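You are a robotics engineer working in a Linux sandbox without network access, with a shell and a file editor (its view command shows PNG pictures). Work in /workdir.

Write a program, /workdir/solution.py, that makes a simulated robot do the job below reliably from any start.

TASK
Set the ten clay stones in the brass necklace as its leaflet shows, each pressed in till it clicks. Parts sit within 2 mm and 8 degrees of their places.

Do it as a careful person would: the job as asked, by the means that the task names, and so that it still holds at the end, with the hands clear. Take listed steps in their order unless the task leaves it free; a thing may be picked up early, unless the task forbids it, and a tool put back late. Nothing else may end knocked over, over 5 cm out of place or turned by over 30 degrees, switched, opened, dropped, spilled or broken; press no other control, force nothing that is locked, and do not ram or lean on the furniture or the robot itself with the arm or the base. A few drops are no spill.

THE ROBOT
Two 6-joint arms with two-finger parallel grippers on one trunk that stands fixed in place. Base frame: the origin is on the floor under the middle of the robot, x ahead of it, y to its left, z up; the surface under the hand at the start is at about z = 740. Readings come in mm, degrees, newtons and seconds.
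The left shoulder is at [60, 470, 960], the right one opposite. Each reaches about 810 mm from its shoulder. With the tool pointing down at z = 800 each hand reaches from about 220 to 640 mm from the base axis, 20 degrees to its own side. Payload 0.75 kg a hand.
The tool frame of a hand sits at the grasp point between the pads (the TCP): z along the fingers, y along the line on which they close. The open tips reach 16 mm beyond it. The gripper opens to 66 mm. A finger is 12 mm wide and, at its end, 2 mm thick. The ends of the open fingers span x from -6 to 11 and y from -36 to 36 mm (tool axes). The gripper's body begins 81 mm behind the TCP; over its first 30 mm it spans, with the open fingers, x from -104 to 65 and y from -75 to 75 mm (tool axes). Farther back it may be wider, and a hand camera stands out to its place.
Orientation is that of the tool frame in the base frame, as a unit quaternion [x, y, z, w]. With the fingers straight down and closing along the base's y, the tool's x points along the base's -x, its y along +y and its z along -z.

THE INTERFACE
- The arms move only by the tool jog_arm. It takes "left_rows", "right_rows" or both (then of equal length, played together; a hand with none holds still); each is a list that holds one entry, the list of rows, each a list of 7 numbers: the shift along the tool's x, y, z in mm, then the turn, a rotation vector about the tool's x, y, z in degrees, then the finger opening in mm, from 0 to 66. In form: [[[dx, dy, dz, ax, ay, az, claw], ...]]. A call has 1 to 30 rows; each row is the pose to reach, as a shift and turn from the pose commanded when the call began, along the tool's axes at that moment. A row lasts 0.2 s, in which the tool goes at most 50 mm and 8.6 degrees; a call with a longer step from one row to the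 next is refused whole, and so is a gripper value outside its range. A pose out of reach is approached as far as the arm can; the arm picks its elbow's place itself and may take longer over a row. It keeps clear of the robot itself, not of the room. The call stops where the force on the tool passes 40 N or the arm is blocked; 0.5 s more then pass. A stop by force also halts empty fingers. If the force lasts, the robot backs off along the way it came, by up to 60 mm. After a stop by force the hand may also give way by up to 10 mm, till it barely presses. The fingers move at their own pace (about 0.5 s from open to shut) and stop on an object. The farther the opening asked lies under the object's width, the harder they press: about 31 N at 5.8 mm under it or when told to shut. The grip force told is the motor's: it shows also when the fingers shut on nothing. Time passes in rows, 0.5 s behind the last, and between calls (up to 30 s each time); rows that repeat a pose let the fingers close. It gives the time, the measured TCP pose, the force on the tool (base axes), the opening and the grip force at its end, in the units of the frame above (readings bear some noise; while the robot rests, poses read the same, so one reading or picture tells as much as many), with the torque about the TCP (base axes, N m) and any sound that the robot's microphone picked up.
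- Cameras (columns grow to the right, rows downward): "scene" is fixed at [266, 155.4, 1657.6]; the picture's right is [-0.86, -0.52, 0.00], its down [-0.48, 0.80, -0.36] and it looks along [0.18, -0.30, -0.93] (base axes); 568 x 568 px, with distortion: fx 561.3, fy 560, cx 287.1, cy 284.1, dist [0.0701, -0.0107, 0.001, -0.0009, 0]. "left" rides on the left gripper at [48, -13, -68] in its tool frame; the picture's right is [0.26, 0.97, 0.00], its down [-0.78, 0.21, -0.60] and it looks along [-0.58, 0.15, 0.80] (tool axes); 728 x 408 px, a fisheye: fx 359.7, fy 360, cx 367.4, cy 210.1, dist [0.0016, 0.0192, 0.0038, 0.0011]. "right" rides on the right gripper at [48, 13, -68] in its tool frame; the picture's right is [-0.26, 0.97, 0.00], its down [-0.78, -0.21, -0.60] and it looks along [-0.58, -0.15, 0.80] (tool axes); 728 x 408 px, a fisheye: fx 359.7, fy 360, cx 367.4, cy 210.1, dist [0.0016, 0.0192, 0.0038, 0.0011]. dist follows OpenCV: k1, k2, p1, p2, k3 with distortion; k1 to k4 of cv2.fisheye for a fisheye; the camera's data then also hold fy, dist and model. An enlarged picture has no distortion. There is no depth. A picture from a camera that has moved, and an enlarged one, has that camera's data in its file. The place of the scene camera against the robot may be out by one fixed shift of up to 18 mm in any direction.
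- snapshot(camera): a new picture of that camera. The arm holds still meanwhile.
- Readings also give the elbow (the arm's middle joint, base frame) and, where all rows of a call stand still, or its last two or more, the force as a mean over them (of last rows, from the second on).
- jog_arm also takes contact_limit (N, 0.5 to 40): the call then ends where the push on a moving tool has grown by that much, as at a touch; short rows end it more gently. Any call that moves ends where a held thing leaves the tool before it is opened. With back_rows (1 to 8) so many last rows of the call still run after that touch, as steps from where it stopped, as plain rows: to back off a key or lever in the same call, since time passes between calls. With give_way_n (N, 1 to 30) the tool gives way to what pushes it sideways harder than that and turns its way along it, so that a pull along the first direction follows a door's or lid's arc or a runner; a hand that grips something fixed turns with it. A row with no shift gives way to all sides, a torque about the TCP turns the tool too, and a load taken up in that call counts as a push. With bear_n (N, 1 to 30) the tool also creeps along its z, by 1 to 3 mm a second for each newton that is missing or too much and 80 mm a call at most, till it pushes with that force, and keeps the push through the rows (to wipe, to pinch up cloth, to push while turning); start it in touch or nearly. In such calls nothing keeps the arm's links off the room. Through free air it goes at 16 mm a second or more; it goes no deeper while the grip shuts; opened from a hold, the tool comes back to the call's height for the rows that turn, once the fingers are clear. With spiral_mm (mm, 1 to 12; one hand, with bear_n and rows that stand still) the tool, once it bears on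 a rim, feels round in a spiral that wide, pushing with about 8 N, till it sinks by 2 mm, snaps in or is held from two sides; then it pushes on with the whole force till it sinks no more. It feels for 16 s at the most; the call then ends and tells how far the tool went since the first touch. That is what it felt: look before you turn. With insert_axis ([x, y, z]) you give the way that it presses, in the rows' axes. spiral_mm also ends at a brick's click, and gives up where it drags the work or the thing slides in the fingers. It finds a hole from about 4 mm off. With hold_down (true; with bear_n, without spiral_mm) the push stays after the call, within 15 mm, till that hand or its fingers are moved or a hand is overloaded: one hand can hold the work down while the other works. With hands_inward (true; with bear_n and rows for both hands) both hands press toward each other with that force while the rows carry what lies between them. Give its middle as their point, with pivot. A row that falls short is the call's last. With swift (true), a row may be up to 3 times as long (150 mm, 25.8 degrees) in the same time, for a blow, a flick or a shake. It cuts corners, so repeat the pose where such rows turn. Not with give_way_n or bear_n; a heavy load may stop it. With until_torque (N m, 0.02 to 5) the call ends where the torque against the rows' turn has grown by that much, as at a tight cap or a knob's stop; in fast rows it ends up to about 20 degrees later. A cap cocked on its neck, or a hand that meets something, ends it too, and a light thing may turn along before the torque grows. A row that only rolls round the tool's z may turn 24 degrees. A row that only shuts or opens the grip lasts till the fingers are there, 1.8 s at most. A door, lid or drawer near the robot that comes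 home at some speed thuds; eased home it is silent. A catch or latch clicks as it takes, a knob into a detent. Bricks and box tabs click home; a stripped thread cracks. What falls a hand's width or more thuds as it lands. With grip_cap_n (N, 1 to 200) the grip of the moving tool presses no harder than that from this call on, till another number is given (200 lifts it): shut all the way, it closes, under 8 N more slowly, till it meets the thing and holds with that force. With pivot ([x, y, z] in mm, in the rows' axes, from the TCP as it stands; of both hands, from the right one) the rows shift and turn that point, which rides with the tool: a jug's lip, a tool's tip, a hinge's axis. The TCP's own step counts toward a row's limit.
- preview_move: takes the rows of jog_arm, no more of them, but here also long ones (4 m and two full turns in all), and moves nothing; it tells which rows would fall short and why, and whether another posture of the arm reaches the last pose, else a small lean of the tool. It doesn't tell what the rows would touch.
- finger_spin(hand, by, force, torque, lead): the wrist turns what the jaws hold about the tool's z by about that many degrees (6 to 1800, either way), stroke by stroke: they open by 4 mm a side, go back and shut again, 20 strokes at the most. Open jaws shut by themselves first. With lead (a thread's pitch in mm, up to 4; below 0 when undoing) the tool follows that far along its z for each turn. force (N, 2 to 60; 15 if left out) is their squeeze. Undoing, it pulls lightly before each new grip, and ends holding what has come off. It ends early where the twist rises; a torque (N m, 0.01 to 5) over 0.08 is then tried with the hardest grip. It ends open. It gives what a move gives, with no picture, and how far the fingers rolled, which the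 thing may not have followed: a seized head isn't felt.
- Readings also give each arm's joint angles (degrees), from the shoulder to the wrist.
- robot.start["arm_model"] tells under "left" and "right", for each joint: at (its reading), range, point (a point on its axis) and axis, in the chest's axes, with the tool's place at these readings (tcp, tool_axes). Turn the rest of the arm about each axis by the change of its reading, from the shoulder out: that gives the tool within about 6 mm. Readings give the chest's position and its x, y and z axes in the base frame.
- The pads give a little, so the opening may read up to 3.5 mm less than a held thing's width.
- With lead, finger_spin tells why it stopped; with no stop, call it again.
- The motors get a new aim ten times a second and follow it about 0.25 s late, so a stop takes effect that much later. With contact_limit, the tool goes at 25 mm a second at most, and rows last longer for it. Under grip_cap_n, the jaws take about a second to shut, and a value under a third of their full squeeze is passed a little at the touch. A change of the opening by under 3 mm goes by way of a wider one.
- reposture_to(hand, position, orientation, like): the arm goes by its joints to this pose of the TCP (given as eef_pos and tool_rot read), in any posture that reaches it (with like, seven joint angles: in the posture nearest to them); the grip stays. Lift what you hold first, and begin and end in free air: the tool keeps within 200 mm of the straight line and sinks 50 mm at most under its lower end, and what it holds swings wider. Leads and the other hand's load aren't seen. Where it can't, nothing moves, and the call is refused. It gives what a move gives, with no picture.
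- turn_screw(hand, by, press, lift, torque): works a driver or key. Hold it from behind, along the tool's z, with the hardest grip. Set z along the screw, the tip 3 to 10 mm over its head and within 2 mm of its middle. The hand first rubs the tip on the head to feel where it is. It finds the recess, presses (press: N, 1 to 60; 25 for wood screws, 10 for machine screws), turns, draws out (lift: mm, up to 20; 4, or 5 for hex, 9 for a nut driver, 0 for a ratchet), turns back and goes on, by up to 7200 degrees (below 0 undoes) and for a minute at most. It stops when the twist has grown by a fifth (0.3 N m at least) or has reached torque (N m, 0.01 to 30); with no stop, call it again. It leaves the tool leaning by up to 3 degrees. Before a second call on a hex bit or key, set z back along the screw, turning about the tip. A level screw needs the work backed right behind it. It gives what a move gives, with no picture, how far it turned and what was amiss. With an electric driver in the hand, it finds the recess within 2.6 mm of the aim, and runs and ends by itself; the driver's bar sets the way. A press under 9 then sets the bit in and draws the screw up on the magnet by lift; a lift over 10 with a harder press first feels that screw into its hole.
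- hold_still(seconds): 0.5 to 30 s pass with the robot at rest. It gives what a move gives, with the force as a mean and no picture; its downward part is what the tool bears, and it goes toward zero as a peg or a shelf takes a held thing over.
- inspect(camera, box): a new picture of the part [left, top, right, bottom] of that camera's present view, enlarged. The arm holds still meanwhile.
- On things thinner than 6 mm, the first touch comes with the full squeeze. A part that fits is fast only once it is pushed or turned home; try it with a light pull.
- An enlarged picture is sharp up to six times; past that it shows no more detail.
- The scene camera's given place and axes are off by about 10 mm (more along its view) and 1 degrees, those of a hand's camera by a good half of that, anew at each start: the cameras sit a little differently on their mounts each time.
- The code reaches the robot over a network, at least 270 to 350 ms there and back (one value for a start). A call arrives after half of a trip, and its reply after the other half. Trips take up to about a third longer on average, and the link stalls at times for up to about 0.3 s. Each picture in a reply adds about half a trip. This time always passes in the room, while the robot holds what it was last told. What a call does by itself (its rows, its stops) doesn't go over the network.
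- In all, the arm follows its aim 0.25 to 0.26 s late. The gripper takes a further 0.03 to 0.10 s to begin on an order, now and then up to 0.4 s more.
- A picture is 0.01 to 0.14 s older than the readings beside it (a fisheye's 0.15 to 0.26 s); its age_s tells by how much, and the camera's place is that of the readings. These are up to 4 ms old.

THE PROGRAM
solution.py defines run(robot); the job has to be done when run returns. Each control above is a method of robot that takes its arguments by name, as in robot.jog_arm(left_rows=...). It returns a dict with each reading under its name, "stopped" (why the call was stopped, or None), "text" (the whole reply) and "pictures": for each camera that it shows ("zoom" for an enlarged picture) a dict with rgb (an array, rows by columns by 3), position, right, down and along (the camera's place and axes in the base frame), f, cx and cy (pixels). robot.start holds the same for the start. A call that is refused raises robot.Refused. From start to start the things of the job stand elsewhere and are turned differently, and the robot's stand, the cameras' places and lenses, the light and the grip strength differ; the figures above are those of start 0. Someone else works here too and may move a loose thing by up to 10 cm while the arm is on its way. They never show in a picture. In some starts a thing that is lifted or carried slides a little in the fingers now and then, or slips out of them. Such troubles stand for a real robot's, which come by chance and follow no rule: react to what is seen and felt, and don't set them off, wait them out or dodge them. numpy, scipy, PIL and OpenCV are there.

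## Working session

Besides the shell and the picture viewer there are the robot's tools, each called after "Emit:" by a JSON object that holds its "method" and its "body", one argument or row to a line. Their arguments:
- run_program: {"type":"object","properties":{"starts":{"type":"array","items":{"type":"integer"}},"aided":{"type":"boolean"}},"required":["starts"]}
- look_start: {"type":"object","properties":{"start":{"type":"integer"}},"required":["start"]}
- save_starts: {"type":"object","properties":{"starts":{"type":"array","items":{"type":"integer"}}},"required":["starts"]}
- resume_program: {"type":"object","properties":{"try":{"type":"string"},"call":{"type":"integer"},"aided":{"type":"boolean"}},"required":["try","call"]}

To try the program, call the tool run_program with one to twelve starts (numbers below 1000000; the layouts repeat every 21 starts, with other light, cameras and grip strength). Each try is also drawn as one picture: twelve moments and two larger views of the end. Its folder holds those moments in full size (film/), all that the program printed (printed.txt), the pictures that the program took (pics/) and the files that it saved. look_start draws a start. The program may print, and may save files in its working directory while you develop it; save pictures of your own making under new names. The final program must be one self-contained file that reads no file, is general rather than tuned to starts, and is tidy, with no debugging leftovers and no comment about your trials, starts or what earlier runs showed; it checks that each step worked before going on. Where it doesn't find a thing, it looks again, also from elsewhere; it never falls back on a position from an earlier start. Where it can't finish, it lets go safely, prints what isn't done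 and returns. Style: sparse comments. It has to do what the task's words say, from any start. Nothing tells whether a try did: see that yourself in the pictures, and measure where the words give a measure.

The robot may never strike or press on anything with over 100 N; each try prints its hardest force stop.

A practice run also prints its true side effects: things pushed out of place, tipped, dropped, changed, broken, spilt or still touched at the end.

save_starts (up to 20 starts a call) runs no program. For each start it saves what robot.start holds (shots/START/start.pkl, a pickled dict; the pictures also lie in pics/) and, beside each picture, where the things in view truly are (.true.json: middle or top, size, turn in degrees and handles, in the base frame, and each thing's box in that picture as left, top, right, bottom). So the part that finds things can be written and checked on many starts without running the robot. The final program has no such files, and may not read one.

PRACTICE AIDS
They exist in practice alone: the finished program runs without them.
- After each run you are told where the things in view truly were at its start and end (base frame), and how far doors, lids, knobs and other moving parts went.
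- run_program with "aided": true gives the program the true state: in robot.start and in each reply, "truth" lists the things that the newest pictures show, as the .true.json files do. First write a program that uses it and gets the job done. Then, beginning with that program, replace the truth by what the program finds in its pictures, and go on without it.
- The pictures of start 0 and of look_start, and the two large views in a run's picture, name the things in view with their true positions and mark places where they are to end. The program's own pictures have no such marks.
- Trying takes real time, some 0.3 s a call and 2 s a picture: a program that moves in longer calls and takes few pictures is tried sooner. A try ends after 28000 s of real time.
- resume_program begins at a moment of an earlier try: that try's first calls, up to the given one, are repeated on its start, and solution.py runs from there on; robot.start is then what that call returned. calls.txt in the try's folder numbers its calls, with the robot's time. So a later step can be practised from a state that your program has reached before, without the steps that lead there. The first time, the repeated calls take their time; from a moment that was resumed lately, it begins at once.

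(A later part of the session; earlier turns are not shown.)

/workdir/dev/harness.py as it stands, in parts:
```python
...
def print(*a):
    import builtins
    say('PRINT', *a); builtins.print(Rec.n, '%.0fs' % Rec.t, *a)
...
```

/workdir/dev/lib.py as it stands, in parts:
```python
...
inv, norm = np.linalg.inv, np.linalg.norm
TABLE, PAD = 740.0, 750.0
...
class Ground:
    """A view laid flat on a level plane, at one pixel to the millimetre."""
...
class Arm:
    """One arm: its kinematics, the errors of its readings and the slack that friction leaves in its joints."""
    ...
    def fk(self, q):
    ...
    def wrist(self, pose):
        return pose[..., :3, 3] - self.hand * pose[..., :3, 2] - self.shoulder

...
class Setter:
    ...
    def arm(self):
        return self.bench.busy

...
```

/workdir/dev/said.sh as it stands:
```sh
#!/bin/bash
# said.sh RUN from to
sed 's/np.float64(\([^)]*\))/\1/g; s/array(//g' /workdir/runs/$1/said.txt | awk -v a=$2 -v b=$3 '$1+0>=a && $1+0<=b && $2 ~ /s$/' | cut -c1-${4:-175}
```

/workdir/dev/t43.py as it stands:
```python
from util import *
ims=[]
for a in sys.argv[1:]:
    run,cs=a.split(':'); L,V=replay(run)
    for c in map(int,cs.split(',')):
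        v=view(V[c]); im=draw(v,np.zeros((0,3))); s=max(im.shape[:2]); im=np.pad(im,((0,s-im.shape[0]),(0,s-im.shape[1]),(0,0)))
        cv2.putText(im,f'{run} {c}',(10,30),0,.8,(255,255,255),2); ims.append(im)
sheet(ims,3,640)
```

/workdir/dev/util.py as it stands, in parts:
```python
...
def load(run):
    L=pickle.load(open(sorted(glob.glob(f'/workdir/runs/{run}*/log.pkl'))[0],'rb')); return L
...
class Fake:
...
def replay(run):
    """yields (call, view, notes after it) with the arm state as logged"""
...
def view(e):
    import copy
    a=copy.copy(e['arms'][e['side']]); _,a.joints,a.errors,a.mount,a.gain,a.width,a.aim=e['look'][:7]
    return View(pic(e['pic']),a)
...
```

View /workdir/v/a.png

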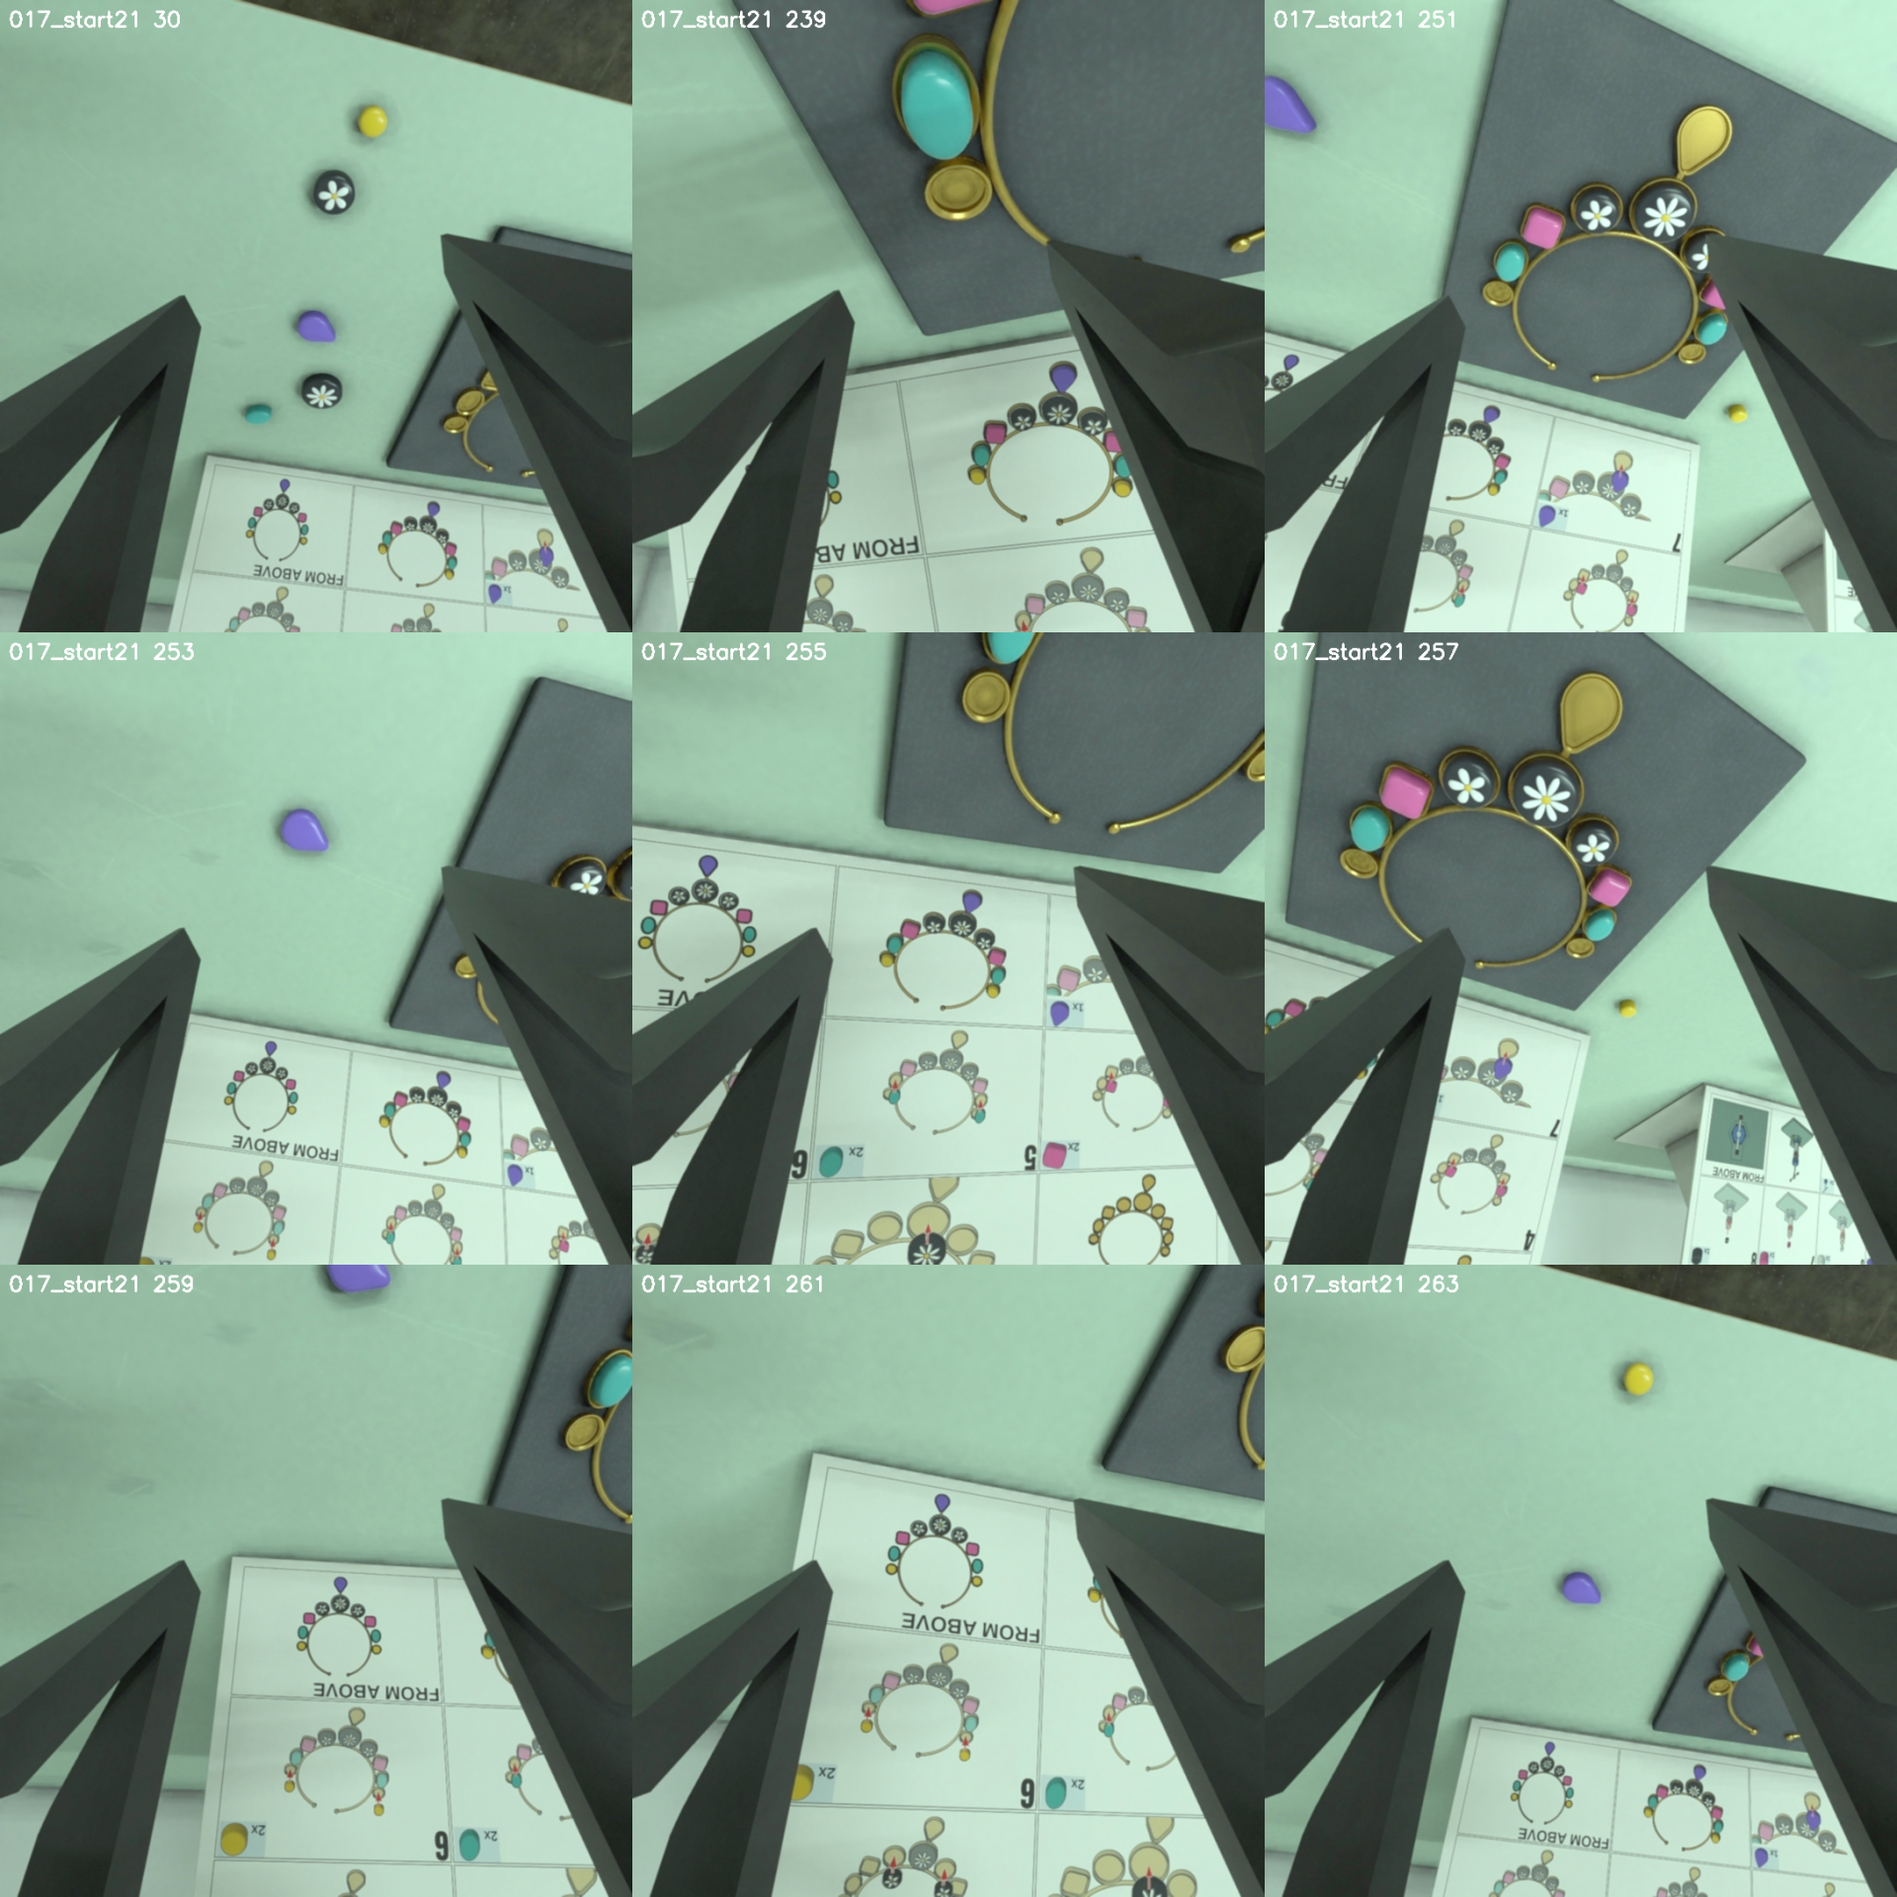

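```bash
cd /workdir/dev && cat > t46.py <<'EOF'
from util import *
L,V=replay('017_start21')
for c,pts in ((30,[(377,123),(461,429)]),(263,[(1659-1280,1396-1280),(1740-1280,1709-1280)]),(251,[(1758-1280,418),(1516-1280,297),(1725-1280,137)]),(239,[(970-640,192)])):
    v=view(V[c]); s=v.rgb.shape[0]/640
    for x,y in pts:
        p=v.rgb[int(y*s)-3:int(y*s)+4,int(x*s)-3:int(x*s)+4].reshape(-1,3); r,g,b=np.median(p,0)
        print(c,V[c]['side'],(x,y),np.median(p,0),'raw',np.median(p,0)/v.arm.gain,'hue %.3f'%((g-b)/(r-b)),np.median(p,0)/np.median(p,0).sum(),'gain',v.arm.gain)
    print('  table',np.median(v.rgb[100:300,10:60].reshape(-1,3),0))
EOF
python3 t46.py; python3 t43.py 017_start21:2,3,4,5,18,19,20,21,22 2>&1 | tail -1; grep -n inspect /workdir/runs/017_start21/calls.txt | head -12
```

```text
30 right (377, 123) [180.14 178.94  28.13] raw [159.56 127.97  21.42] hue 0.992 [0.47 0.46 0.07] gain [1.13 1.4  1.31]
30 right (461, 429) [107.5  101.02  33.94] raw [95.21 72.24 25.84] hue 0.912 [0.44 0.42 0.14] gain [1.13 1.4  1.31]
  table [111.51 156.24 125.8 ]
263 right (379, 116) [189.41 189.2   32.48] raw [167.77 135.31  24.72] hue 0.999 [0.46 0.46 0.08] gain [1.13 1.4  1.31]
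263 right (460, 429) [100.89  93.56  33.66] raw [89.36 66.91 25.63] hue 0.891 [0.44 0.41 0.15] gain [1.13 1.4  1.31]
  table [116.98 163.11 132.2 ]
251 right (478, 418) [173.19 171.75  36.57] raw [153.4  122.83  27.84] hue 0.989 [0.45 0.45 0.1 ] gain [1.13 1.4  1.31]
251 right (236, 297) [116.94 112.    40.31] raw [103.58  80.1   30.69] hue 0.935 [0.43 0.42 0.15] gain [1.13 1.4  1.31]
251 right (445, 137) [207.43 201.3   79.97] raw [183.73 143.96  60.89] hue 0.952 [0.42 0.41 0.16] gain [1.13 1.4  1.31]
  table [132.71 184.57 150.85]
239 right (330, 192) [124.44 116.9   40.82] raw [110.22  83.6   31.08] hue 0.910 [0.44 0.41 0.14] gain [1.13 1.4  1.31]
  table [107.54 149.25 119.18]
KeyError: 2
4:4 8.1 s inspect
6:6 9.9 s inspect
8:8 14.4 s inspect
10:10 18.1 s inspect
12:12 23.7 s inspect
14:14 29.2 s inspect
16:16 32.9 s inspect
20:20 41.6 s inspect
22:22 43.4 s inspect
24:24 48.4 s inspect
26:26 51.8 s inspect
28:28 57.5 s inspect
```

```bash
cd /workdir/dev && python3 t43.py 017_start21:6,22,24 && cat > t47.py <<'EOF'
from util import *
for run in sorted(glob.glob('/workdir/runs/01[357]_*')):
    run=run.split('/')[-1]; L,V=replay(run); row=[]
    for side in('left','right'):
        cs=[c for c in V if V[c]['side']==side][2:]
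        tabs=[]
        for c in cs[:6]:
            v=view(V[c]); g=Ground(v,(450,0),300,TABLE)
            if g.table.sum()>500: tabs.append(np.median(g.rgb[g.table],0))
        t=np.median(tabs,0); row+=[v.arm.gain,t,t/t.sum()*100]
    print(run,*row)
EOF
python3 t47.py
```

```text
013_start0 [0.9  0.95 0.94] [100.99 119.14 103.75] [31.18 36.78 32.03] [0.99 1.03 1.01] [103.94 122.42 106.73] [31.2  36.75 32.04]
013_start10 [0.83 0.82 0.8 ] [ 87.94 104.35  89.57] [31.2  37.02 31.78] [0.9  0.88 0.87] [103.62 122.45 105.91] [31.21 36.88 31.9 ]
013_start11 [0.8  0.87 0.91] [ 93.07 110.51  95.54] [31.11 36.95 31.94] [1.02 1.1  1.15] [107.55 127.11 109.71] [31.23 36.91 31.86]
013_start12 [1.27 1.32 1.38] [107.54 127.56 109.09] [31.24 37.06 31.7 ] [1.   1.04 1.08] [115.19 135.79 117.77] [31.24 36.82 31.94]
013_start13 [0.7  0.75 0.76] [ 85.35 101.1   86.7 ] [31.25 37.01 31.74] [0.91 0.91 0.9 ] [103.53 121.07 105.87] [31.33 36.64 32.04]
013_start14 [0.77 0.8  0.78] [ 95.22 112.97  97.87] [31.11 36.91 31.98] [0.96 0.98 0.95] [103.83 122.96 106.5 ] [31.15 36.89 31.95]
013_start19 [0.86 0.89 0.86] [ 95.98 114.19  98.12] [31.13 37.04 31.83] [0.91 0.95 0.91] [112.79 133.03 115.99] [31.17 36.77 32.06]
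013_start2 [0.76 0.78 0.75] [ 90.01 107.09  91.86] [31.15 37.06 31.79] [0.9  0.9  0.87] [118.34 139.43 121.09] [31.24 36.8  31.96]
013_start3 [0.83 0.85 0.82] [ 92.61 109.87  94.24] [31.21 37.03 31.76] [0.96 0.95 0.93] [109.69 128.69 112.85] [31.23 36.64 32.13]
013_start6 [0.75 0.79 0.82] [82.56 97.12 84.12] [31.3  36.82 31.89] [1.02 1.06 1.1 ] [106.2  124.97 109.04] [31.21 36.73 32.05]
013_start7 [0.85 0.84 0.78] [83.26 99.23 85.11] [31.11 37.08 31.8 ] [0.96 0.95 0.9 ] [103.8  122.73 106.22] [31.19 36.88 31.92]
013_start8 [0.98 0.96 0.92] [ 96.43 113.84  97.33] [31.35 37.01 31.64] [0.99 0.97 0.92] [108.85 128.59 111.39] [31.2  36.86 31.93]
015_start10 [0.83 0.82 0.8 ] [ 88.07 104.55  89.75] [31.19 37.03 31.78] [0.9  0.88 0.87] [103.81 122.7  106.11] [31.21 36.89 31.9 ]
015_start13 [0.7  0.75 0.76] [ 86.86 102.95  88.06] [31.26 37.05 31.69] [0.9  0.91 0.9 ] [103.52 121.02 105.83] [31.33 36.63 32.03]
015_start15 [0.86 0.84 0.79] [ 86.12 102.55  87.12] [31.23 37.18 31.59] [1.04 1.01 0.98] [113.06 133.61 115.68] [31.2  36.87 31.92]
015_start17 [0.77 0.79 0.74] [ 86.1  102.95  88.06] [31.07 37.15 31.78] [1.02 1.05 1.03] [117.   138.31 120.45] [31.14 36.81 32.05]
015_start18 [0.84 0.88 0.88] [ 90.79 108.42  92.63] [31.11 37.15 31.74] [0.94 0.96 0.96] [111.34 131.06 114.72] [31.18 36.7  32.12]
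015_start19 [0.86 0.89 0.86] [ 96.35 114.6   98.33] [31.15 37.05 31.79] [0.91 0.95 0.91] [112.79 133.02 116.  ] [31.17 36.76 32.06]
015_start28 [0.68 0.74 0.75] [ 89.17 106.41  91.39] [31.07 37.08 31.85] [0.75 0.79 0.78] [104.97 123.36 106.96] [31.31 36.79 31.9 ]
015_start32 [0.93 0.93 0.86] [ 93.31 110.61  94.86] [31.23 37.02 31.75] [1.06 1.08 1.04] [116.35 136.76 118.74] [31.29 36.78 31.93]
015_start33 [0.88 0.93 0.91] [100.06 118.4  102.18] [31.21 36.93 31.87] [0.98 1.03 1.03] [111.41 130.78 114.41] [31.24 36.67 32.08]
015_start35 [0.94 0.92 0.88] [ 95.81 113.21  98.01] [31.21 36.87 31.92] [1.02 1.   0.96] [109.46 129.59 113.12] [31.08 36.8  32.12]
015_start6 [0.75 0.79 0.82] [84.28 98.93 85.7 ] [31.34 36.79 31.87] [1.07 1.12 1.16] [113.34 133.42 116.63] [31.19 36.72 32.09]
015_start8 [0.98 0.96 0.92] [ 96.41 113.83  97.29] [31.35 37.01 31.64] [0.99 0.97 0.92] [108.77 128.52 111.29] [31.2  36.87 31.93]
017_start21 [0.74 0.79 0.77] [ 92.62 109.68  94.76] [31.18 36.92 31.9 ] [1.13 1.4  1.31] [ 96.09 135.57 111.15] [28.03 39.55 32.42]
017_start22 [0.72 0.75 0.77] [ 96.29 115.18  98.65] [31.05 37.14 31.81] [0.81 0.9  0.97] [110.18 129.31 113.52] [31.21 36.63 32.16]
017_start23 [0.57 0.61 0.63] [83.43 99.22 84.86] [31.19 37.09 31.72] [0.79 0.8  0.82] [104.9  123.85 107.58] [31.19 36.82 31.99]
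017_start24 [0.91 0.94 0.93] [ 99.58 118.31 101.32] [31.2  37.06 31.74] [0.93 0.96 0.97] [106.71 125.76 109.71] [31.19 36.75 32.06]
017_start26 [0.69 0.72 0.72] [101.23 119.6  103.29] [31.23 36.9  31.87] [0.68 0.71 0.73] [102.63 120.99 105.15] [31.22 36.8  31.98]
017_start27 [0.82 0.81 0.75] [ 87.82 104.24  89.59] [31.18 37.01 31.81] [1.07 1.02 0.97] [103.88 122.75 106.62] [31.17 36.84 31.99]
017_start29 [0.98 0.93 0.83] [102.27 120.84 103.32] [31.33 37.02 31.65] [1.05 0.99 0.93] [112.17 131.88 114.83] [31.25 36.75 32.  ]
017_start30 [0.7  0.71 0.7 ] [ 98.84 117.61 101.03] [31.13 37.05 31.82] [1.02 1.08 1.11] [119.12 139.67 121.59] [31.32 36.72 31.96]
017_start31 [0.77 0.76 0.73] [ 90.72 107.65  92.47] [31.19 37.01 31.79] [0.96 0.99 1.  ] [107.84 127.33 110.56] [31.19 36.83 31.98]
017_start34 [0.78 0.81 0.8 ] [ 86.96 103.53  88.42] [31.18 37.12 31.7 ] [1.03 1.07 1.11] [102.64 120.53 105.38] [31.24 36.69 32.07]
017_start36 [0.86 0.86 0.79] [ 94.6  112.13  96.1 ] [31.24 37.03 31.73] [0.97 0.98 0.93] [104.52 122.9  107.17] [31.24 36.73 32.03]
017_start37 [0.92 0.94 0.92] [104.71 124.26 105.88] [31.27 37.11 31.62] [1.09 1.08 1.06] [117.83 138.37 120.98] [31.24 36.69 32.07]
```

View /workdir/v/a.png

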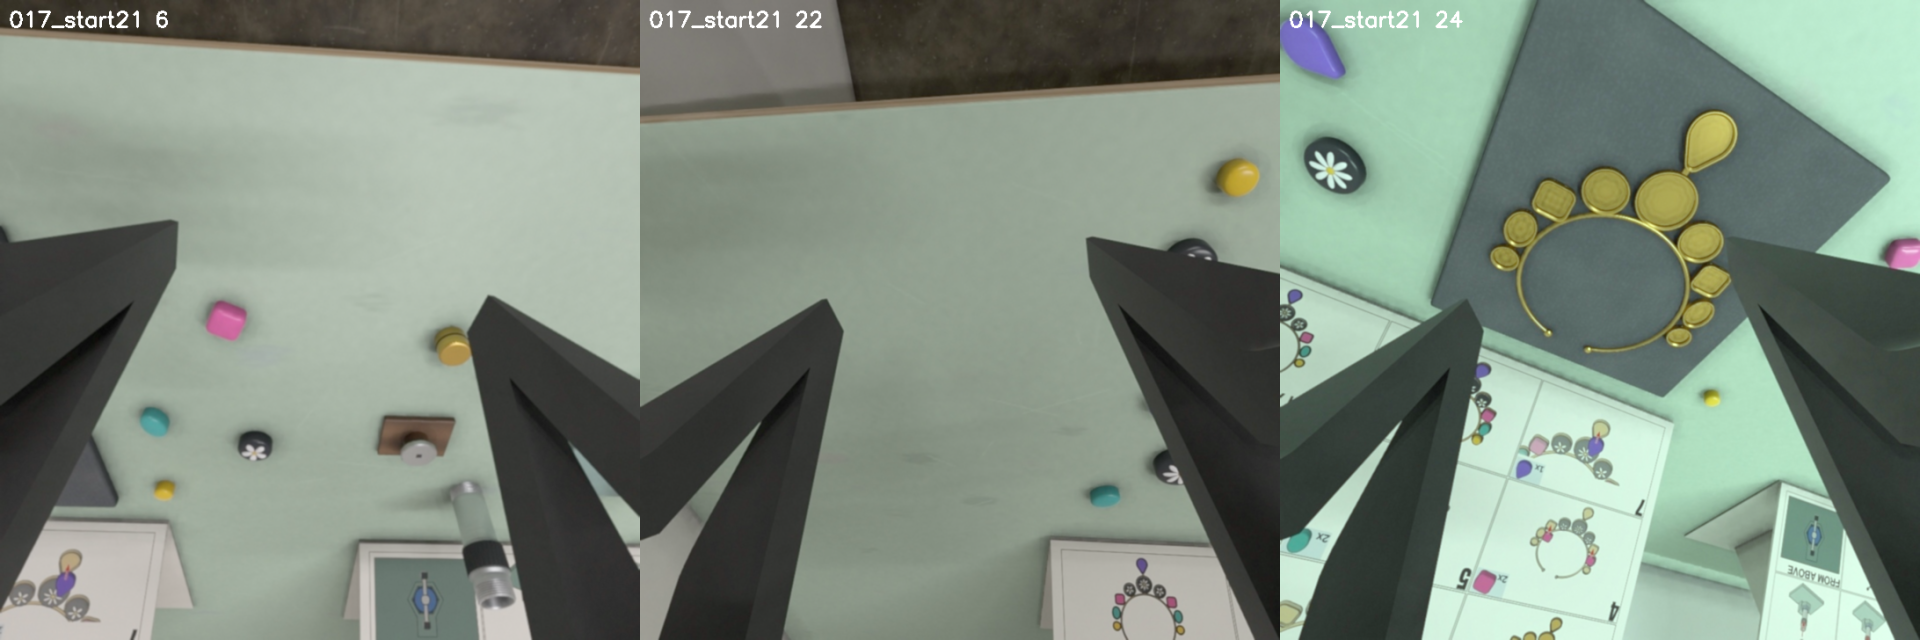

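```bash
cd /workdir && grep -A22 "^137 .*SHORT" runs/017_start21/said.txt | head -30; cd dev; cat > t48.py <<'EOF'
from util import *
run=sys.argv[1]; L=load(run); i=0; want=set(map(int,sys.argv[2].split(',')))
arms={s:Arm(Fake(L),s,[]) for s in('left','right')}
for n,k,r in L:
    if n not in('note','start'): i+=1
    if i in want and n=='jog_arm': print(i,[l for l in r['text'].split('\n') if not re.match('(left|right|chest|time)',l)]); side=list(k)[0][:-5]; print(r[side+'_eef_pos'],r[side+'_joint angles'],r[side+'_elbow'])
    if i in want and n=='note' and k=='follow':
        a=arms[r[0]]
        for q in r[2][-4:]: print('  q',q,a.fk(q)[:3,3],'reach %.0f'%norm(a.wrist(a.fk(q))))
        print('  aim',r[3],'joints',r[4],a.upper+a.fore)
EOF
python3 t48.py 017_start21 135,137,138,139,141,143
```

```text
137 222s SHORT time_s: 221.5
left_eef_pos: [296.7, 429.5, 897.4]
left_tool_rot: [0.161, 0.987, -0.021, -0.001]
left_wrist_force: [-1.4, -0.5, 1.7]
left_wrist_torque: [0.06, 0.08, 0.02]
left_gripper_width: 0.1
left_grip_force: 25.4
left_joint angles: [7.7, -12.6, 0.0, 136.8, 2.9, 56.1, -12.6]
left_elbow: [53.5, 468
137 222s PRINT Trying again: the right arm fell short.
138 223s hop pink square 4 right cost 13.8 0 -36 90 4
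140 225s stones [('pink ', 451.4, 120.7, 739.4, 34.0, 0.3)]
141 227s SHORT time_s: 227.3
left_eef_pos: [296.4, 429.8, 896.8]
left_tool_rot: [0.161, 0.987, -0.021, -0.002]
left_wrist_force: [-1.4, 0.3, 1.5]
left_wrist_torque: [0.01, 0.05, -0.06]
left_gripper_width: 0.1
left_grip_force: 25.6
left_joint angles: [7.6, -12.5, 0.0, 136.9, 2.9, 56.0, -12.6]
left_elbow: [53.5, 468
142 227s pick 120 1.0 [ 1.09 -0.12 -0.89 -0.05 -0.12  0.52] miss [-12.05  -1.08 -21.42   0.26   0.09   0.2 ] h 24.4
143 229s SHORT time_s: 229.0
135 []
[455.6, 122.6, 819.9] [59.6, 68.5, 0.0, 28.2, -15.8, 49.3, 31.6] [213.0, -208.6, 1017.0]
  q [ 59.13  58.47  46.68 -17.26  44.38  34.41] [444.    91.73 821.67] reach 577
  q [ 59.45  63.18  38.19 -16.2   46.64  32.9 ] [448.4  108.37 819.37] reach 589
  q [ 59.69  68.55  28.16 -14.94  49.94  31.05] [451.94 122.34 817.49] reach 599
  q [ 59.7   69.73  28.48 -15.35  48.52  31.7 ] [451.94 122.28 803.46] reach 599
  aim [ 59.81  69.67  28.82 -15.76  48.76  32.08] joints [ 59.6   68.57  28.03 -15.85  49.36  31.7 ] 605.8406466488357
137 []
[455.1, 123.1, 813.6] [59.6, 68.8, 0.0, 28.9, -15.9, 48.2, 32.2] [213.6, -213.4, 1010.6]
138 []
[451.6, 115.6, 816.1] [59.5, 67.4, 0.0, 30.2, -15.1, 50.6, 30.6] [213.3, -213.7, 1018.4]
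  q [ 59.59  67.65  28.27 -15.4   49.74  31.38] [455.09 123.18 828.62] reach 599
  q [ 59.57  66.76  27.17 -14.86  51.62  30.52] [455.06 123.27 843.66] reach 600
  aim [ 59.46  64.84  27.17 -14.66  51.69  30.54] joints [ 59.5   67.62  29.78 -15.08  50.81  30.61] 605.8406466488357
139 []
[448.5, 117.5, 793.5] [59.9, 69.1, 0.0, 31.2, -16.1, 47.8, 33.0] [210.6, -210.6, 1008.4]
  q [ 59.78  68.54  28.34 -15.27  49.93  31.66] [451.46 122.07 816.67] reach 599
  q [ 59.79  69.73  28.64 -15.68  48.53  32.31] [451.46 122.01 802.65] reach 599
  aim [ 60.    70.05  28.78 -15.62  48.6   32.65] joints [ 59.86  69.05  31.42 -16.18  47.55  33.12] 605.8406466488357
141 []
[449.0, 118.8, 789.2] [59.9, 69.2, 0.0, 32.2, -16.6, 46.0, 33.8] [210.6, -210.6, 1008.4]
  q [ 59.9   73.74  27.58 -16.86  45.92  34.23] [451.03 121.63 766.03] reach 600
  aim [ 60.01  69.89  30.68 -16.03  46.59  33.47] joints [ 59.85  69.22  32.16 -16.45  45.94  33.66] 605.8406466488357
143 []
[449.0, 116.4, 774.6] [59.9, 69.5, 0.0, 34.6, -18.2, 43.2, 35.5] [208.9, -208.9, 1008.0]
  q [ 59.88  71.98  31.83 -17.86  42.59  35.05] [450.53 120.72 764.53] reach 596
  aim [ 60.06  70.32  32.81 -17.57  44.03  35.08] joints [ 59.89  69.65  34.29 -17.99  43.38  35.27] 605.8406466488357
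```

```bash
cd /workdir/dev; python3 - <<'EOF'
from util import *
L=load('017_start21'); print(L[0][2]['arm_model']['right']['range'])
i=0
for n,k,r in L:
    if n not in('note','start'): i+=1
    if i in(137,141) and n=='jog_arm': print(r['text'][-700:])
# joint extents reached, and shortfalls
Q=[];S=[]
for run in sorted(glob.glob('/workdir/runs/01[3567]_*')):
    L=load(run.split('/')[-1]); i=0
    for n,k,r in L:
        if n not in('note','start'): i+=1
        if n=='jog_arm':
            s=list(k)[0][:-5]; q=np.array(r[s+'_joint angles']); sg=1 if s=='right' else -1
            Q.append(np.r_[q[0]*sg,q[1],q[3],q[4],q[5],q[6],r[s+'_elbow']])
            if 'out of reach' in r['text']: print(run[-11:],i,s,q,r[s+'_elbow'],r[s+'_eef_pos'],re.findall(r'[^\n]*out of reach[^\n]*',r['text'])[0][:170])
Q=np.array(Q); print(Q.min(0),Q.max(0)); print(Q[Q[:,1]>66][:,[0,1,2,6,7,8]][::4])
EOF
```

```text
[[-175.0, 175.0], [-104.0, 70.0], [0.0, 0.0], [2.0, 178.0], [-175.0, 175.0], [-105.0, 126.0], [-175.0, 175.0]]
[7.7, -12.6, 0.0, 136.8, 2.9, 56.1, -12.6]
left_elbow: [53.5, 468.5, 1267.2]
right_eef_pos: [455.1, 123.1, 813.6]
right_tool_rot: [-0.281, 0.906, 0.122, 0.293]
right_wrist_force: [-3.5, -6.0, 6.8]
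right_wrist_torque: [-0.15, 0.18, -0.06]
right_gripper_width: 36.6
right_grip_force: 0.0
right_joint angles: [59.6, 68.8, 0.0, 28.9, -15.9, 48.2, 32.2]
right_elbow: [213.6, -213.4, 1010.6]
right hand out of reach, approached as far as the arm can: row 1 (row 1: joint 2 at its end (1 is at the shoulder); short by 12.0 mm and 0.0 degrees)
right joints allow a turn about the tool's z of: [140.0, -200.0]
chest position: [-0.1, -0.1, 960.0]
chest axes: [[1.0, 0.0, 0.0], [0.0, 1.0, 0.0], [0.0, 0.0, 1.0]]
s: [7.6, -12.5, 0.0, 136.9, 2.9, 56.0, -12.6]
left_elbow: [53.5, 468.5, 1267.2]
right_eef_pos: [449.0, 118.8, 789.2]
right_tool_rot: [-0.28, 0.91, 0.116, 0.283]
right_wrist_force: [-3.5, -6.9, 6.4]
right_wrist_torque: [-0.2, 0.13, -0.09]
right_gripper_width: 36.5
right_grip_force: 0.1
right_joint angles: [59.9, 69.2, 0.0, 32.2, -16.6, 46.0, 33.8]
right_elbow: [210.6, -210.6, 1008.4]
right hand out of reach, approached as far as the arm can: row 1 (row 1: joint 2 at its end (1 is at the shoulder); short by 17.0 mm and 0.0 degrees)
right joints allow a turn about the tool's z of: [140.0, -210.0]
chest position: [-0.1, -0.1, 960.0]
chest axes: [[1.0, 0.0, 0.0], [0.0, 1.0, 0.0], [0.0, 0.0, 1.0]]
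013_start13 351 left [ 28.9  70.1   0.   28.2 -26.4  61.9  51. ] [324.1, 324.2, 1007.2] [684.0, 215.2, 793.1] left hand out of reach, approached as far as the arm can: row 15 (row 15: joint 2 at its end (1 is at the shoulder); short by 24.0 mm and 2.0 degrees)
013_start19 186 right [68.9 24.9  0.  96.4  4.3 57.9  2. ] [123.1, -302.7, 1205.0] [206.3, -55.4, 851.7] right hand out of reach, approached as far as the arm can: row 3 (row 3: the arm would meet the robot's body; short by 6.0 mm and 0.0 degrees)
013_start19 189 right [68.9 24.9  0.  96.5  4.5 58.   1.9] [123.5, -303.8, 1207.2] [205.5, -56.0, 851.1] right hand out of reach, approached as far as the arm can: row 3 (row 3: the arm would meet the robot's body; short by 5.0 mm and 0.0 degrees)
013_start19 192 right [68.7 24.6  0.  97.2  4.4 57.8  1.5] [126.9, -304.2, 1207.6] [206.2, -58.6, 851.3] right hand out of reach, approached as far as the arm can: row 3 (row 3: the arm would meet the robot's body; short by 5.0 mm and 0.0 degrees)
013_start19 195 right [68.8 24.3  0.  97.4  4.6 57.5  1.7] [125.7, -303.3, 1209.6] [204.9, -58.6, 851.6] right hand out of reach, approached as far as the arm can: row 3 (row 3: the arm would meet the robot's body; short by 5.0 mm and 0.0 degrees)
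013_start19 198 right [68.9 24.5  0.  97.2  4.5 57.6  1.7] [124.7, -301.5, 1205.9] [204.7, -57.6, 851.3] right hand out of reach, approached as far as the arm can: row 3 (row 3: the arm would meet the robot's body; short by 5.0 mm and 0.0 degrees)
013_start19 201 right [68.7 24.6  0.  97.1  4.5 57.7  1.5] [125.9, -303.5, 1210.7] [205.9, -58.3, 851.2] right hand out of reach, approached as far as the arm can: row 3 (row 3: the arm would meet the robot's body; short by 4.0 mm and 0.0 degrees)
015_start35 326 right [34.8 70.7  0.  25.2 -3.5 67.3  5.8] [310.0, -297.0, 1002.7] [607.4, -103.0, 780.8] right hand out of reach, approached as far as the arm can: row 1 (row 1: joint 2 at its end (1 is at the shoulder); short by 6.0 mm and 1.0 degrees)
/016_start4 170 left [ 46.2  69.8   0.   27.1   0.6  82.  141.2] [270.0, 250.3, 1008.5] [476.5, 33.3, 771.8] left hand out of reach, approached as far as the arm can: row 1 (row 1: joint 2 at its end (1 is at the shoulder); short by 5.0 mm and 4.0 degrees)
/016_start4 192 left [ 50.3  48.2   0.   74.5 -15.7  62.2  76.3] [227.9, 266.8, 1114.9] [417.6, 114.2, 759.6] left hand out of reach, approached as far as the arm can: row 1 (row 1: the arm can't take that pose from this posture; short by 0.0 mm and 3.0 degrees)
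/016_start9 76 right [50.4 69.1  0.  29.4  4.8 92.6 -4.8] [250.2, -237.7, 1008.7] [403.8, -27.8, 771.8] right hand out of reach, approached as far as the arm can: row 1 (row 1: joint 2 at its end (1 is at the shoulder); short by 6.0 mm and 0.0 degrees)
017_start21 137 right [ 59.6  68.8   0.   28.9 -15.9  48.2  32.2] [213.6, -213.4, 1010.6] [455.1, 123.1, 813.6] right hand out of reach, approached as far as the arm can: row 1 (row 1: joint 2 at its end (1 is at the shoulder); short by 12.0 mm and 0.0 degrees)
017_start21 141 right [ 59.9  69.2   0.   32.2 -16.6  46.   33.8] [210.6, -210.6, 1008.4] [449.0, 118.8, 789.2] right hand out of reach, approached as far as the arm can: row 1 (row 1: joint 2 at its end (1 is at the shoulder); short by 17.0 mm and 0.0 degrees)
017_start21 143 right [ 59.9  69.5   0.   34.6 -18.2  43.2  35.5] [208.9, -208.9, 1008.0] [449.0, 116.4, 774.6] right hand out of reach, approached as far as the arm can: row 1 (row 1: joint 2 at its end (1 is at the shoulder); short by 18.0 mm and 0.0 degrees)
[ -75.   -29.3   22.2  -38.7   29.6 -163.9  -22.5 -517.1 1001.1] [  78.2   70.9  143.5   35.6  101.2  164.2  339.7  508.  1270.6]
[[  22.5   66.3   37.8  336.2 -355.3 1025.5]
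 [ -47.3   66.7   37.5  260.2  252.6 1022.4]
 [ -47.5   67.    37.1  260.2  246.7 1022.8]
 [ -47.5   66.4   37.5  264.6  250.5 1025.2]
 [ -64.7   69.6   30.8  187.1  195.8 1010.4]
 [ -66.    70.1   32.5  182.4  196.6 1006.5]
 [ -65.3   70.5   30.1  186.   194.1 1003.7]
 [ -65.3   70.1   31.1  188.2  195.5 1005.7]
 [ -47.5   67.6   35.3  261.9  248.2 1018.9]
 [ -47.6   66.8   34.7  261.4  250.1 1020.9]
 [  63.3   66.1   41.   196.5 -204.5 1026.1]
 [  33.5   67.9   39.5  313.  -304.2 1021.7]
 [  34.    68.    40.2  307.5 -296.5 1018. ]
 [  50.6   67.2   38.   249.2 -238.6 1020.1]
 [  50.6   66.3   38.1  247.4 -238.4 1025.8]
 [ -47.8   67.9   35.8  262.5  245.7 1019.6]
 [ -48.2   66.6   35.5  260.9  245.3 1025.4]
 [ -47.9   67.5   36.   264.3  244.9 1021.8]
 [ -41.5   66.5   38.7  284.7  274.4 1024.8]
 [  32.8   70.5   23.4  315.5 -306.7 1002.2]
 [  34.8   70.8   24.6  309.6 -298.3 1001.3]
 [  34.9   70.5   26.8  306.7 -295.8 1006. ]
 [  34.8   66.6   33.4  305.6 -300.  1027.2]
 [ -55.6   68.6   31.3  232.1  222.6 1013.2]
 [ -55.6   67.3   31.2  227.6  222.5 1023.3]
 [  47.8   69.1   25.4  259.8 -246.1 1012. ]
 [  48.    70.1   25.6  260.1 -241.3 1005.1]
 [  48.    67.6   27.4  261.4 -246.3 1021.7]
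 [ -45.3   67.8   31.4  272.4  258.2 1017.6]
 [ -46.2   69.8   27.1  270.   250.3 1008.5]
 [ -46.    69.1   22.2  267.3  252.5 1012.4]
 [  50.4   69.1   29.4  252.  -239.6 1011.7]
 [  50.4   69.1   29.3  250.2 -237.7 1008.7]
 [  50.4   68.8   30.   252.4 -241.5 1010.7]
 [  50.4   68.9   28.6  252.5 -238.7 1011.2]
 [  50.4   68.9   29.8  252.5 -238.7 1011.2]
 [  50.4   66.8   29.7  248.2 -240.  1022.8]
 [  59.9   69.1   31.2  210.6 -210.6 1008.4]
 [  22.7   67.    36.3  334.1 -352.8 1024.2]
 [ -47.2   67.8   35.8  264.8  249.6 1019.1]
 [ -47.3   67.3   35.8  261.3  251.2 1017.8]]
```

```bash
cd /workdir; cat dev/t41.py; dev/said.sh 017_start30 92 135; echo; dev/said.sh 017_start34 262 345
```

```text
from util import *
import json,time
ALL=json.load(open('all.json')); L=load('013_start19'); arms=[Arm(Fake(L),s,[]) for s in('left','right')]
KN={'large':LARGE,'small':SMALL,'squar':PINK,'oval ':TEAL,'round':YELLOW,'purpl':PURPLE}
for i,T in ALL.items():
    N=level(*[t for t in T if t['name']=='setting pad'][0]['centre'][:2],PAD); st=[(KN[t['name'][:5]],level(*t['centre'][:2],TABLE,t['yaw']+90)) for t in T if 'stone' in t['name']]
    for a in arms: a.fence,a.midline=N[0,3]+132,N[1,3]
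    out=[]; t=time.time(); placed=[]
    for idx,(k,x,y) in enumerate(SETTINGS):
        c=[s for s in st if s[0] is k]
        if not c: continue
        s=max(c,key=lambda s:s[1][1,3]); st=[z for z in st if z is not s]; pose=s[1]
        ob=np.vstack([apply(p,lift(kk.outline[::10],0))[:,:2] for kk,p in st+placed]+[np.zeros((0,2))])
        pad=apply(N,lift(PAD_EDGE,0))[:,:2]
        goal=Stop(arms,k,N@seat(idx),ob,idx); rests=[Stop(arms,k,N@level(*p,0),np.vstack([ob,apply(N,BRASS)[:,:2]])) for p in RESTS]; o=''
        for n in range(4):
            h=plan(arms,k,Stop(arms,k,pose,np.vstack([ob,pad]) if n==0 else ob),goal,rests); o+=f'{h.arm.side[0]}{h.pitch}'+('L' if k.width(h.grip)>k.width(0)+2 else '')+(f'({h.cost:.0f})' if n==0 else '')
            if h.stop is goal: break
            pose=h.stop.pose@level(0,0,0,h.turn); o+='>'
        out.append(k.name[0]+':'+o); placed.append((k,N@seat(idx)))
    print(i,N[:2,3],round(time.time()-t,1),' '.join(out))
93 152s pick 93 0.78 [ 0.24  0.14  0.24  0.03 -0.03 -0.19] miss [-1.17 -0.06  1.03 -0.17 -0.23 -0.06] h -0.9
94 154s width 23.3 24.999048076604282
97 162s held (104, 0.9, [-0.38, -0.04,  0.7 ,  0.77,  1.35,  0.15]))
97 162s rel [-3.3  -1.93 20.57  0.3   1.49  0.81] neck 289 0.94 [ 0.69  0.41  0.52 -0.08 -0.17 -0.09]
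99 164s held (105, 0.91, [-0.13, -0.13,  0.2 ,  0.12,  0.52,  0.23]))
99 164s rel [-0.92 -2.37  7.43  0.12  0.94 -0.03] neck 177 0.92 [ 0.19 -0.19  0.6  -0.05 -0.13 -0.03]
101 166s held (102, 0.89, [-0.12, -0.13,  0.21,  0.14,  0.48,  0.21]))
101 166s rel [ 0.21 -0.8   6.26  0.61  0.65  0.11] neck 194 0.96 [-0.15 -0.14  0.24 -0.08 -0.09 -0.02]
103 168s held (103, 0.9, [-0.12, -0.13,  0.2 ,  0.12,  0.46,  0.24]))
103 168s rel [0.36 0.2  2.77 0.63 0.56 0.13] neck 162 0.93 [-0.23  0.23  0.37 -0.06 -0.07  0.08]
106 171s seated (106, 0.88, [ 0.21,  0.01,  1.18, -0.13,  0.53,  6.02])) neck 358 0.94 [ 1.81  0.04  0.25 -0.14 -0.07 -0.72]
106 171s PRINT Trying again: the small daisy stone lies askew on its setting.
107 173s hop small daisy 1 right cost 0.3 189 -8 216 1
111 185s stones [('small', 419.5, -4.3, 751.9, -137.5, 0.1)]
113 187s pick 104 0.87 [ 0.64 -0.22  0.16  0.2   0.06  0.35] miss [ 0.26 -0.72 -2.06  0.31 -0.01  0.19] h 2.0
115 189s pick 104 0.87 [ 0.59 -0.09  0.38  0.2   0.08  0.41] miss [ 0.77 -0.62  1.08  0.15  0.02  0.2 ] h -1.2
116 191s width 28.2 24.999048076604282
116 191s PRINT Trying again: the grip on the small daisy stone failed.
118 194s hop small daisy 1 left cost 0.6 63 -12 216 1
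122 205s stones [('small', 417.7, -4.2, 752.0, -137.5, 0.1)]
124 207s pick 108 0.9 [-0.64 -0.05  0.95  0.05  0.06  0.13] miss [-0.98  0.44 -2.44  0.03  0.12  0.21] h 2.6
126 209s pick 107 0.89 [-0.61  0.02  0.86  0.04  0.05  0.15] miss [ 0.58 -0.77  0.52  0.34  0.28 -0.06] h -0.6
127 211s width 23.5 24.999048076604282
129 213s held (101, 0.89, [-0.2 ,  0.3 ,  0.74, -0.33, -0.73, -0.45]))
129 213s rel [ 0.27  0.22 23.26 -0.56 -0.7  -0.73] neck 289 0.95 [-0.62  0.87  0.09 -0.06 -0.09  0.34]
131 215s held (104, 0.91, [ 0.05, -0.32,  0.32, -0.25, -0.57, -0.23]))
131 215s rel [ 0.05 -0.2   9.32 -0.87 -0.78 -0.18] neck 220 0.9 [-0.31  0.49  0.22 -0.04 -0.07  0.16]
133 217s held (105, 0.92, [ 0.04, -0.31,  0.31, -0.24, -0.52, -0.25]))
133 217s rel [-0.19 -0.03  2.91 -0.91 -0.73 -0.17] neck 196 0.92 [-0.4   0.32  0.29 -0.02 -0.03  0.1 ]

264 410s seated (70, 1.0, [-0.28, -0.08,  1.27,  0.21, -0.83, -0.  ])) neck 158 0.93 [ 0.22 -0.14  0.01 -0.08 -0.03 -0.07]
264 410s SET 8 ['snap']
264 410s hop yellow round 7 left cost 3.3 27 -24 306 7
269 425s stones [('yello', 467.3, 280.9, 741.2, -0.0, 0.2)]
269 425s PRINT Trying again: the yellow round stone is not where it was.
270 427s hop yellow round 7 left cost 3.4 54 -24 279 7
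272 429s stones [('yello', 468.5, 281.4, 741.5, -0.0, 0.1)]
274 432s pick 120 1.0 [-0.4  -0.09  0.35  0.15 -0.14  0.  ] miss [-0.04  0.09 -0.15 -0.42 -0.27  0.2 ] h 0.2
275 434s width 13.0 14.99942884596257
278 440s held (69, 1.0, [-0.07, -0.16,  0.57,  0.94, -0.  ,  0.  ]))
278 440s rel [-4.78 -1.81 18.5   0.53  0.69  0.26] neck 94 0.82 [ 0.18 -0.87 -0.29  0.2  -0.06  0.04]
280 442s held (70, 0.99, [-0.  ,  0.02,  0.  ,  0.33,  0.08,  0.  ]))
280 442s rel [ 0.46  0.66 10.19  1.1  -0.62  0.27] neck 75 0.71 [-0.28 -0.08 -0.12  0.24 -0.05 -0.04]
282 444s held (70, 0.99, [0.  , 0.03, 0.  , 0.38, 0.03, 0.  ]))
282 444s rel [-0.37 -0.2   7.44  0.98 -0.29  0.11] neck 93 0.75 [-0.35  0.18  0.13  0.2  -0.01 -0.11]
284 446s held (59, 0.83, [-0.33, -1.01,  0.73,  1.68, -0.36,  0.  ]))
284 446s rel [-0.02 -0.08  3.54  0.86 -0.21  0.21] neck 91 0.7 [-0.1   0.13 -0.14  0.2  -0.07 -0.21]
287 450s seated (101, 0.97, [-0.49, -0.72,  2.22, -0.89,  0.15,  0.  ])) neck 114 0.88 [ 0.49 -0.46 -0.31  0.13  0.15  0.11]
289 454s    !! snap None 
290 456s press 8 [8.6, -7.3, 15.0] [ 0.92 -0.66  1.42]
291 457s SET 7 ['snap']
291 457s hop purple teardrop 9 left cost 16.8 207 12 9 None
294 466s stones [('purpl', 629.5, 225.0, 740.6, -82.7, 0.1)]
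296 468s pick 120 1.0 [-0.27  0.01  0.29 -0.02  0.03  0.01] miss [-4.38  2.91  2.15 -0.36 -0.45 -0.29] h -3.0
298 470s pick 120 1.0 [-0.49  0.23  0.08  0.01  0.03 -0.05] miss [-2.66  1.07  2.63  0.12 -0.06 -0.42] h -3.1
300 472s pick 118 0.98 [-0.31 -0.12  0.34  0.01  0.02 -0.04] miss [-1.96  0.72  2.71  0.09 -0.1  -0.31] h -3.1
302 474s pick 119 0.99 [-0.34 -0.04  0.04  0.02  0.01 -0.12] miss [-0.6   1.03  3.04  0.24  0.06 -0.06] h -3.1
304 476s pick 118 0.98 [-0.3  -0.09  0.31  0.03  0.02 -0.11] miss [-1.15  1.32  2.86  0.11 -0.12  0.03] h -3.0
306 478s pick 119 0.99 [-0.48  0.12  0.41  0.02  0.02 -0.07] miss [-1.31  1.52  2.3   0.01 -0.29  0.06] h -2.5
307 480s PRINT Trying again: the fingers did not get round the purple teardrop stone.
308 482s hop purple teardrop 9 left cost 19.3 27 -12 0 None
311 491s stones [('purpl', 629.5, 225.1, 740.8, -82.5, 0.1)]
313 493s pick 120 1.0 [-0.25  0.09  0.04  0.11 -0.02 -0.08] miss [ 0.22 -0.36 -0.12  0.14  0.25 -0.21] h 0.1
314 496s width 21.2 22.99912423047594
317 503s held (68, 0.99, [1.08, 0.85, 1.89, 0.57, 0.02, 0.45]))
317 503s down [ 3.58  1.55 29.96  0.24 -1.01  0.12]
319 505s held (69, 1.0, [-0.16, -0.12,  0.36,  0.32,  0.04, -0.92]))
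319 505s down [ 1.13 -0.5   2.49 -0.11 -0.42  0.06]
321 507s held (69, 1.0, [-0.15, -0.11,  0.35,  0.31,  0.03, -0.93]))
321 507s down [ 0.81 -0.45  1.99 -0.08 -0.41  0.06]
323 509s held (69, 1.0, [-0.15, -0.11,  0.34,  0.32,  0.03, -0.92]))
323 509s down [ 0.76 -0.3   1.49 -0.05 -0.38  0.07]
325 513s hop purple teardrop 9 right cost 0.7 27 -12 0 9
329 525s stones [('purpl', 404.3, 20.4, 749.5, -1.7, 0.1)]
331 527s pick 120 1.0 [-0.19  0.11  0.43  0.04 -0.1   0.33] miss [-1.3   0.4  -0.77  0.3  -0.07  0.3 ] h 1.0
333 529s pick 120 1.0 [-0.06 -0.12  0.53  0.07 -0.1   0.38] miss [ 1.14 -0.83  2.34  0.49  0.4  -0.25] h -2.5
335 531s pick 120 1.0 [ 0.05  0.1   0.45  0.07 -0.11  0.35] miss [ 0.33 -0.86  1.45  0.56  0.33  0.19] h -1.5
337 533s pick 120 1.0 [ 0.03  0.11  0.46  0.05 -0.08  0.32] miss [-1.74  1.31 -2.    0.1   0.27 -0.22] h 2.3
339 535s pick 120 1.0 [-0.08  0.19  0.47  0.05 -0.09  0.33] miss [-0.69 -0.31  1.47  0.6   0.43  0.14] h -1.3
340 537s width 21.6 22.99912423047594
342 540s held (80, 0.96, [-0.11,  0.02,  0.3 ,  0.14, -0.12,  0.14]))
342 540s rel [ 0.34 -0.84 26.64  0.23 -0.29 -0.02] neck 161 0.95 [ 1.    0.46 -0.29  0.28 -0.14 -0.06]
344 542s held (82, 0.99, [ 0.  ,  0.  ,  0.01,  0.04, -0.04, -0.07]))
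344 542s rel [ 0.24 -1.11  9.    0.16 -0.11 -0.1 ] neck 113 0.96 [ 0.09  0.22 -0.18  0.13 -0.15  0.02]
```

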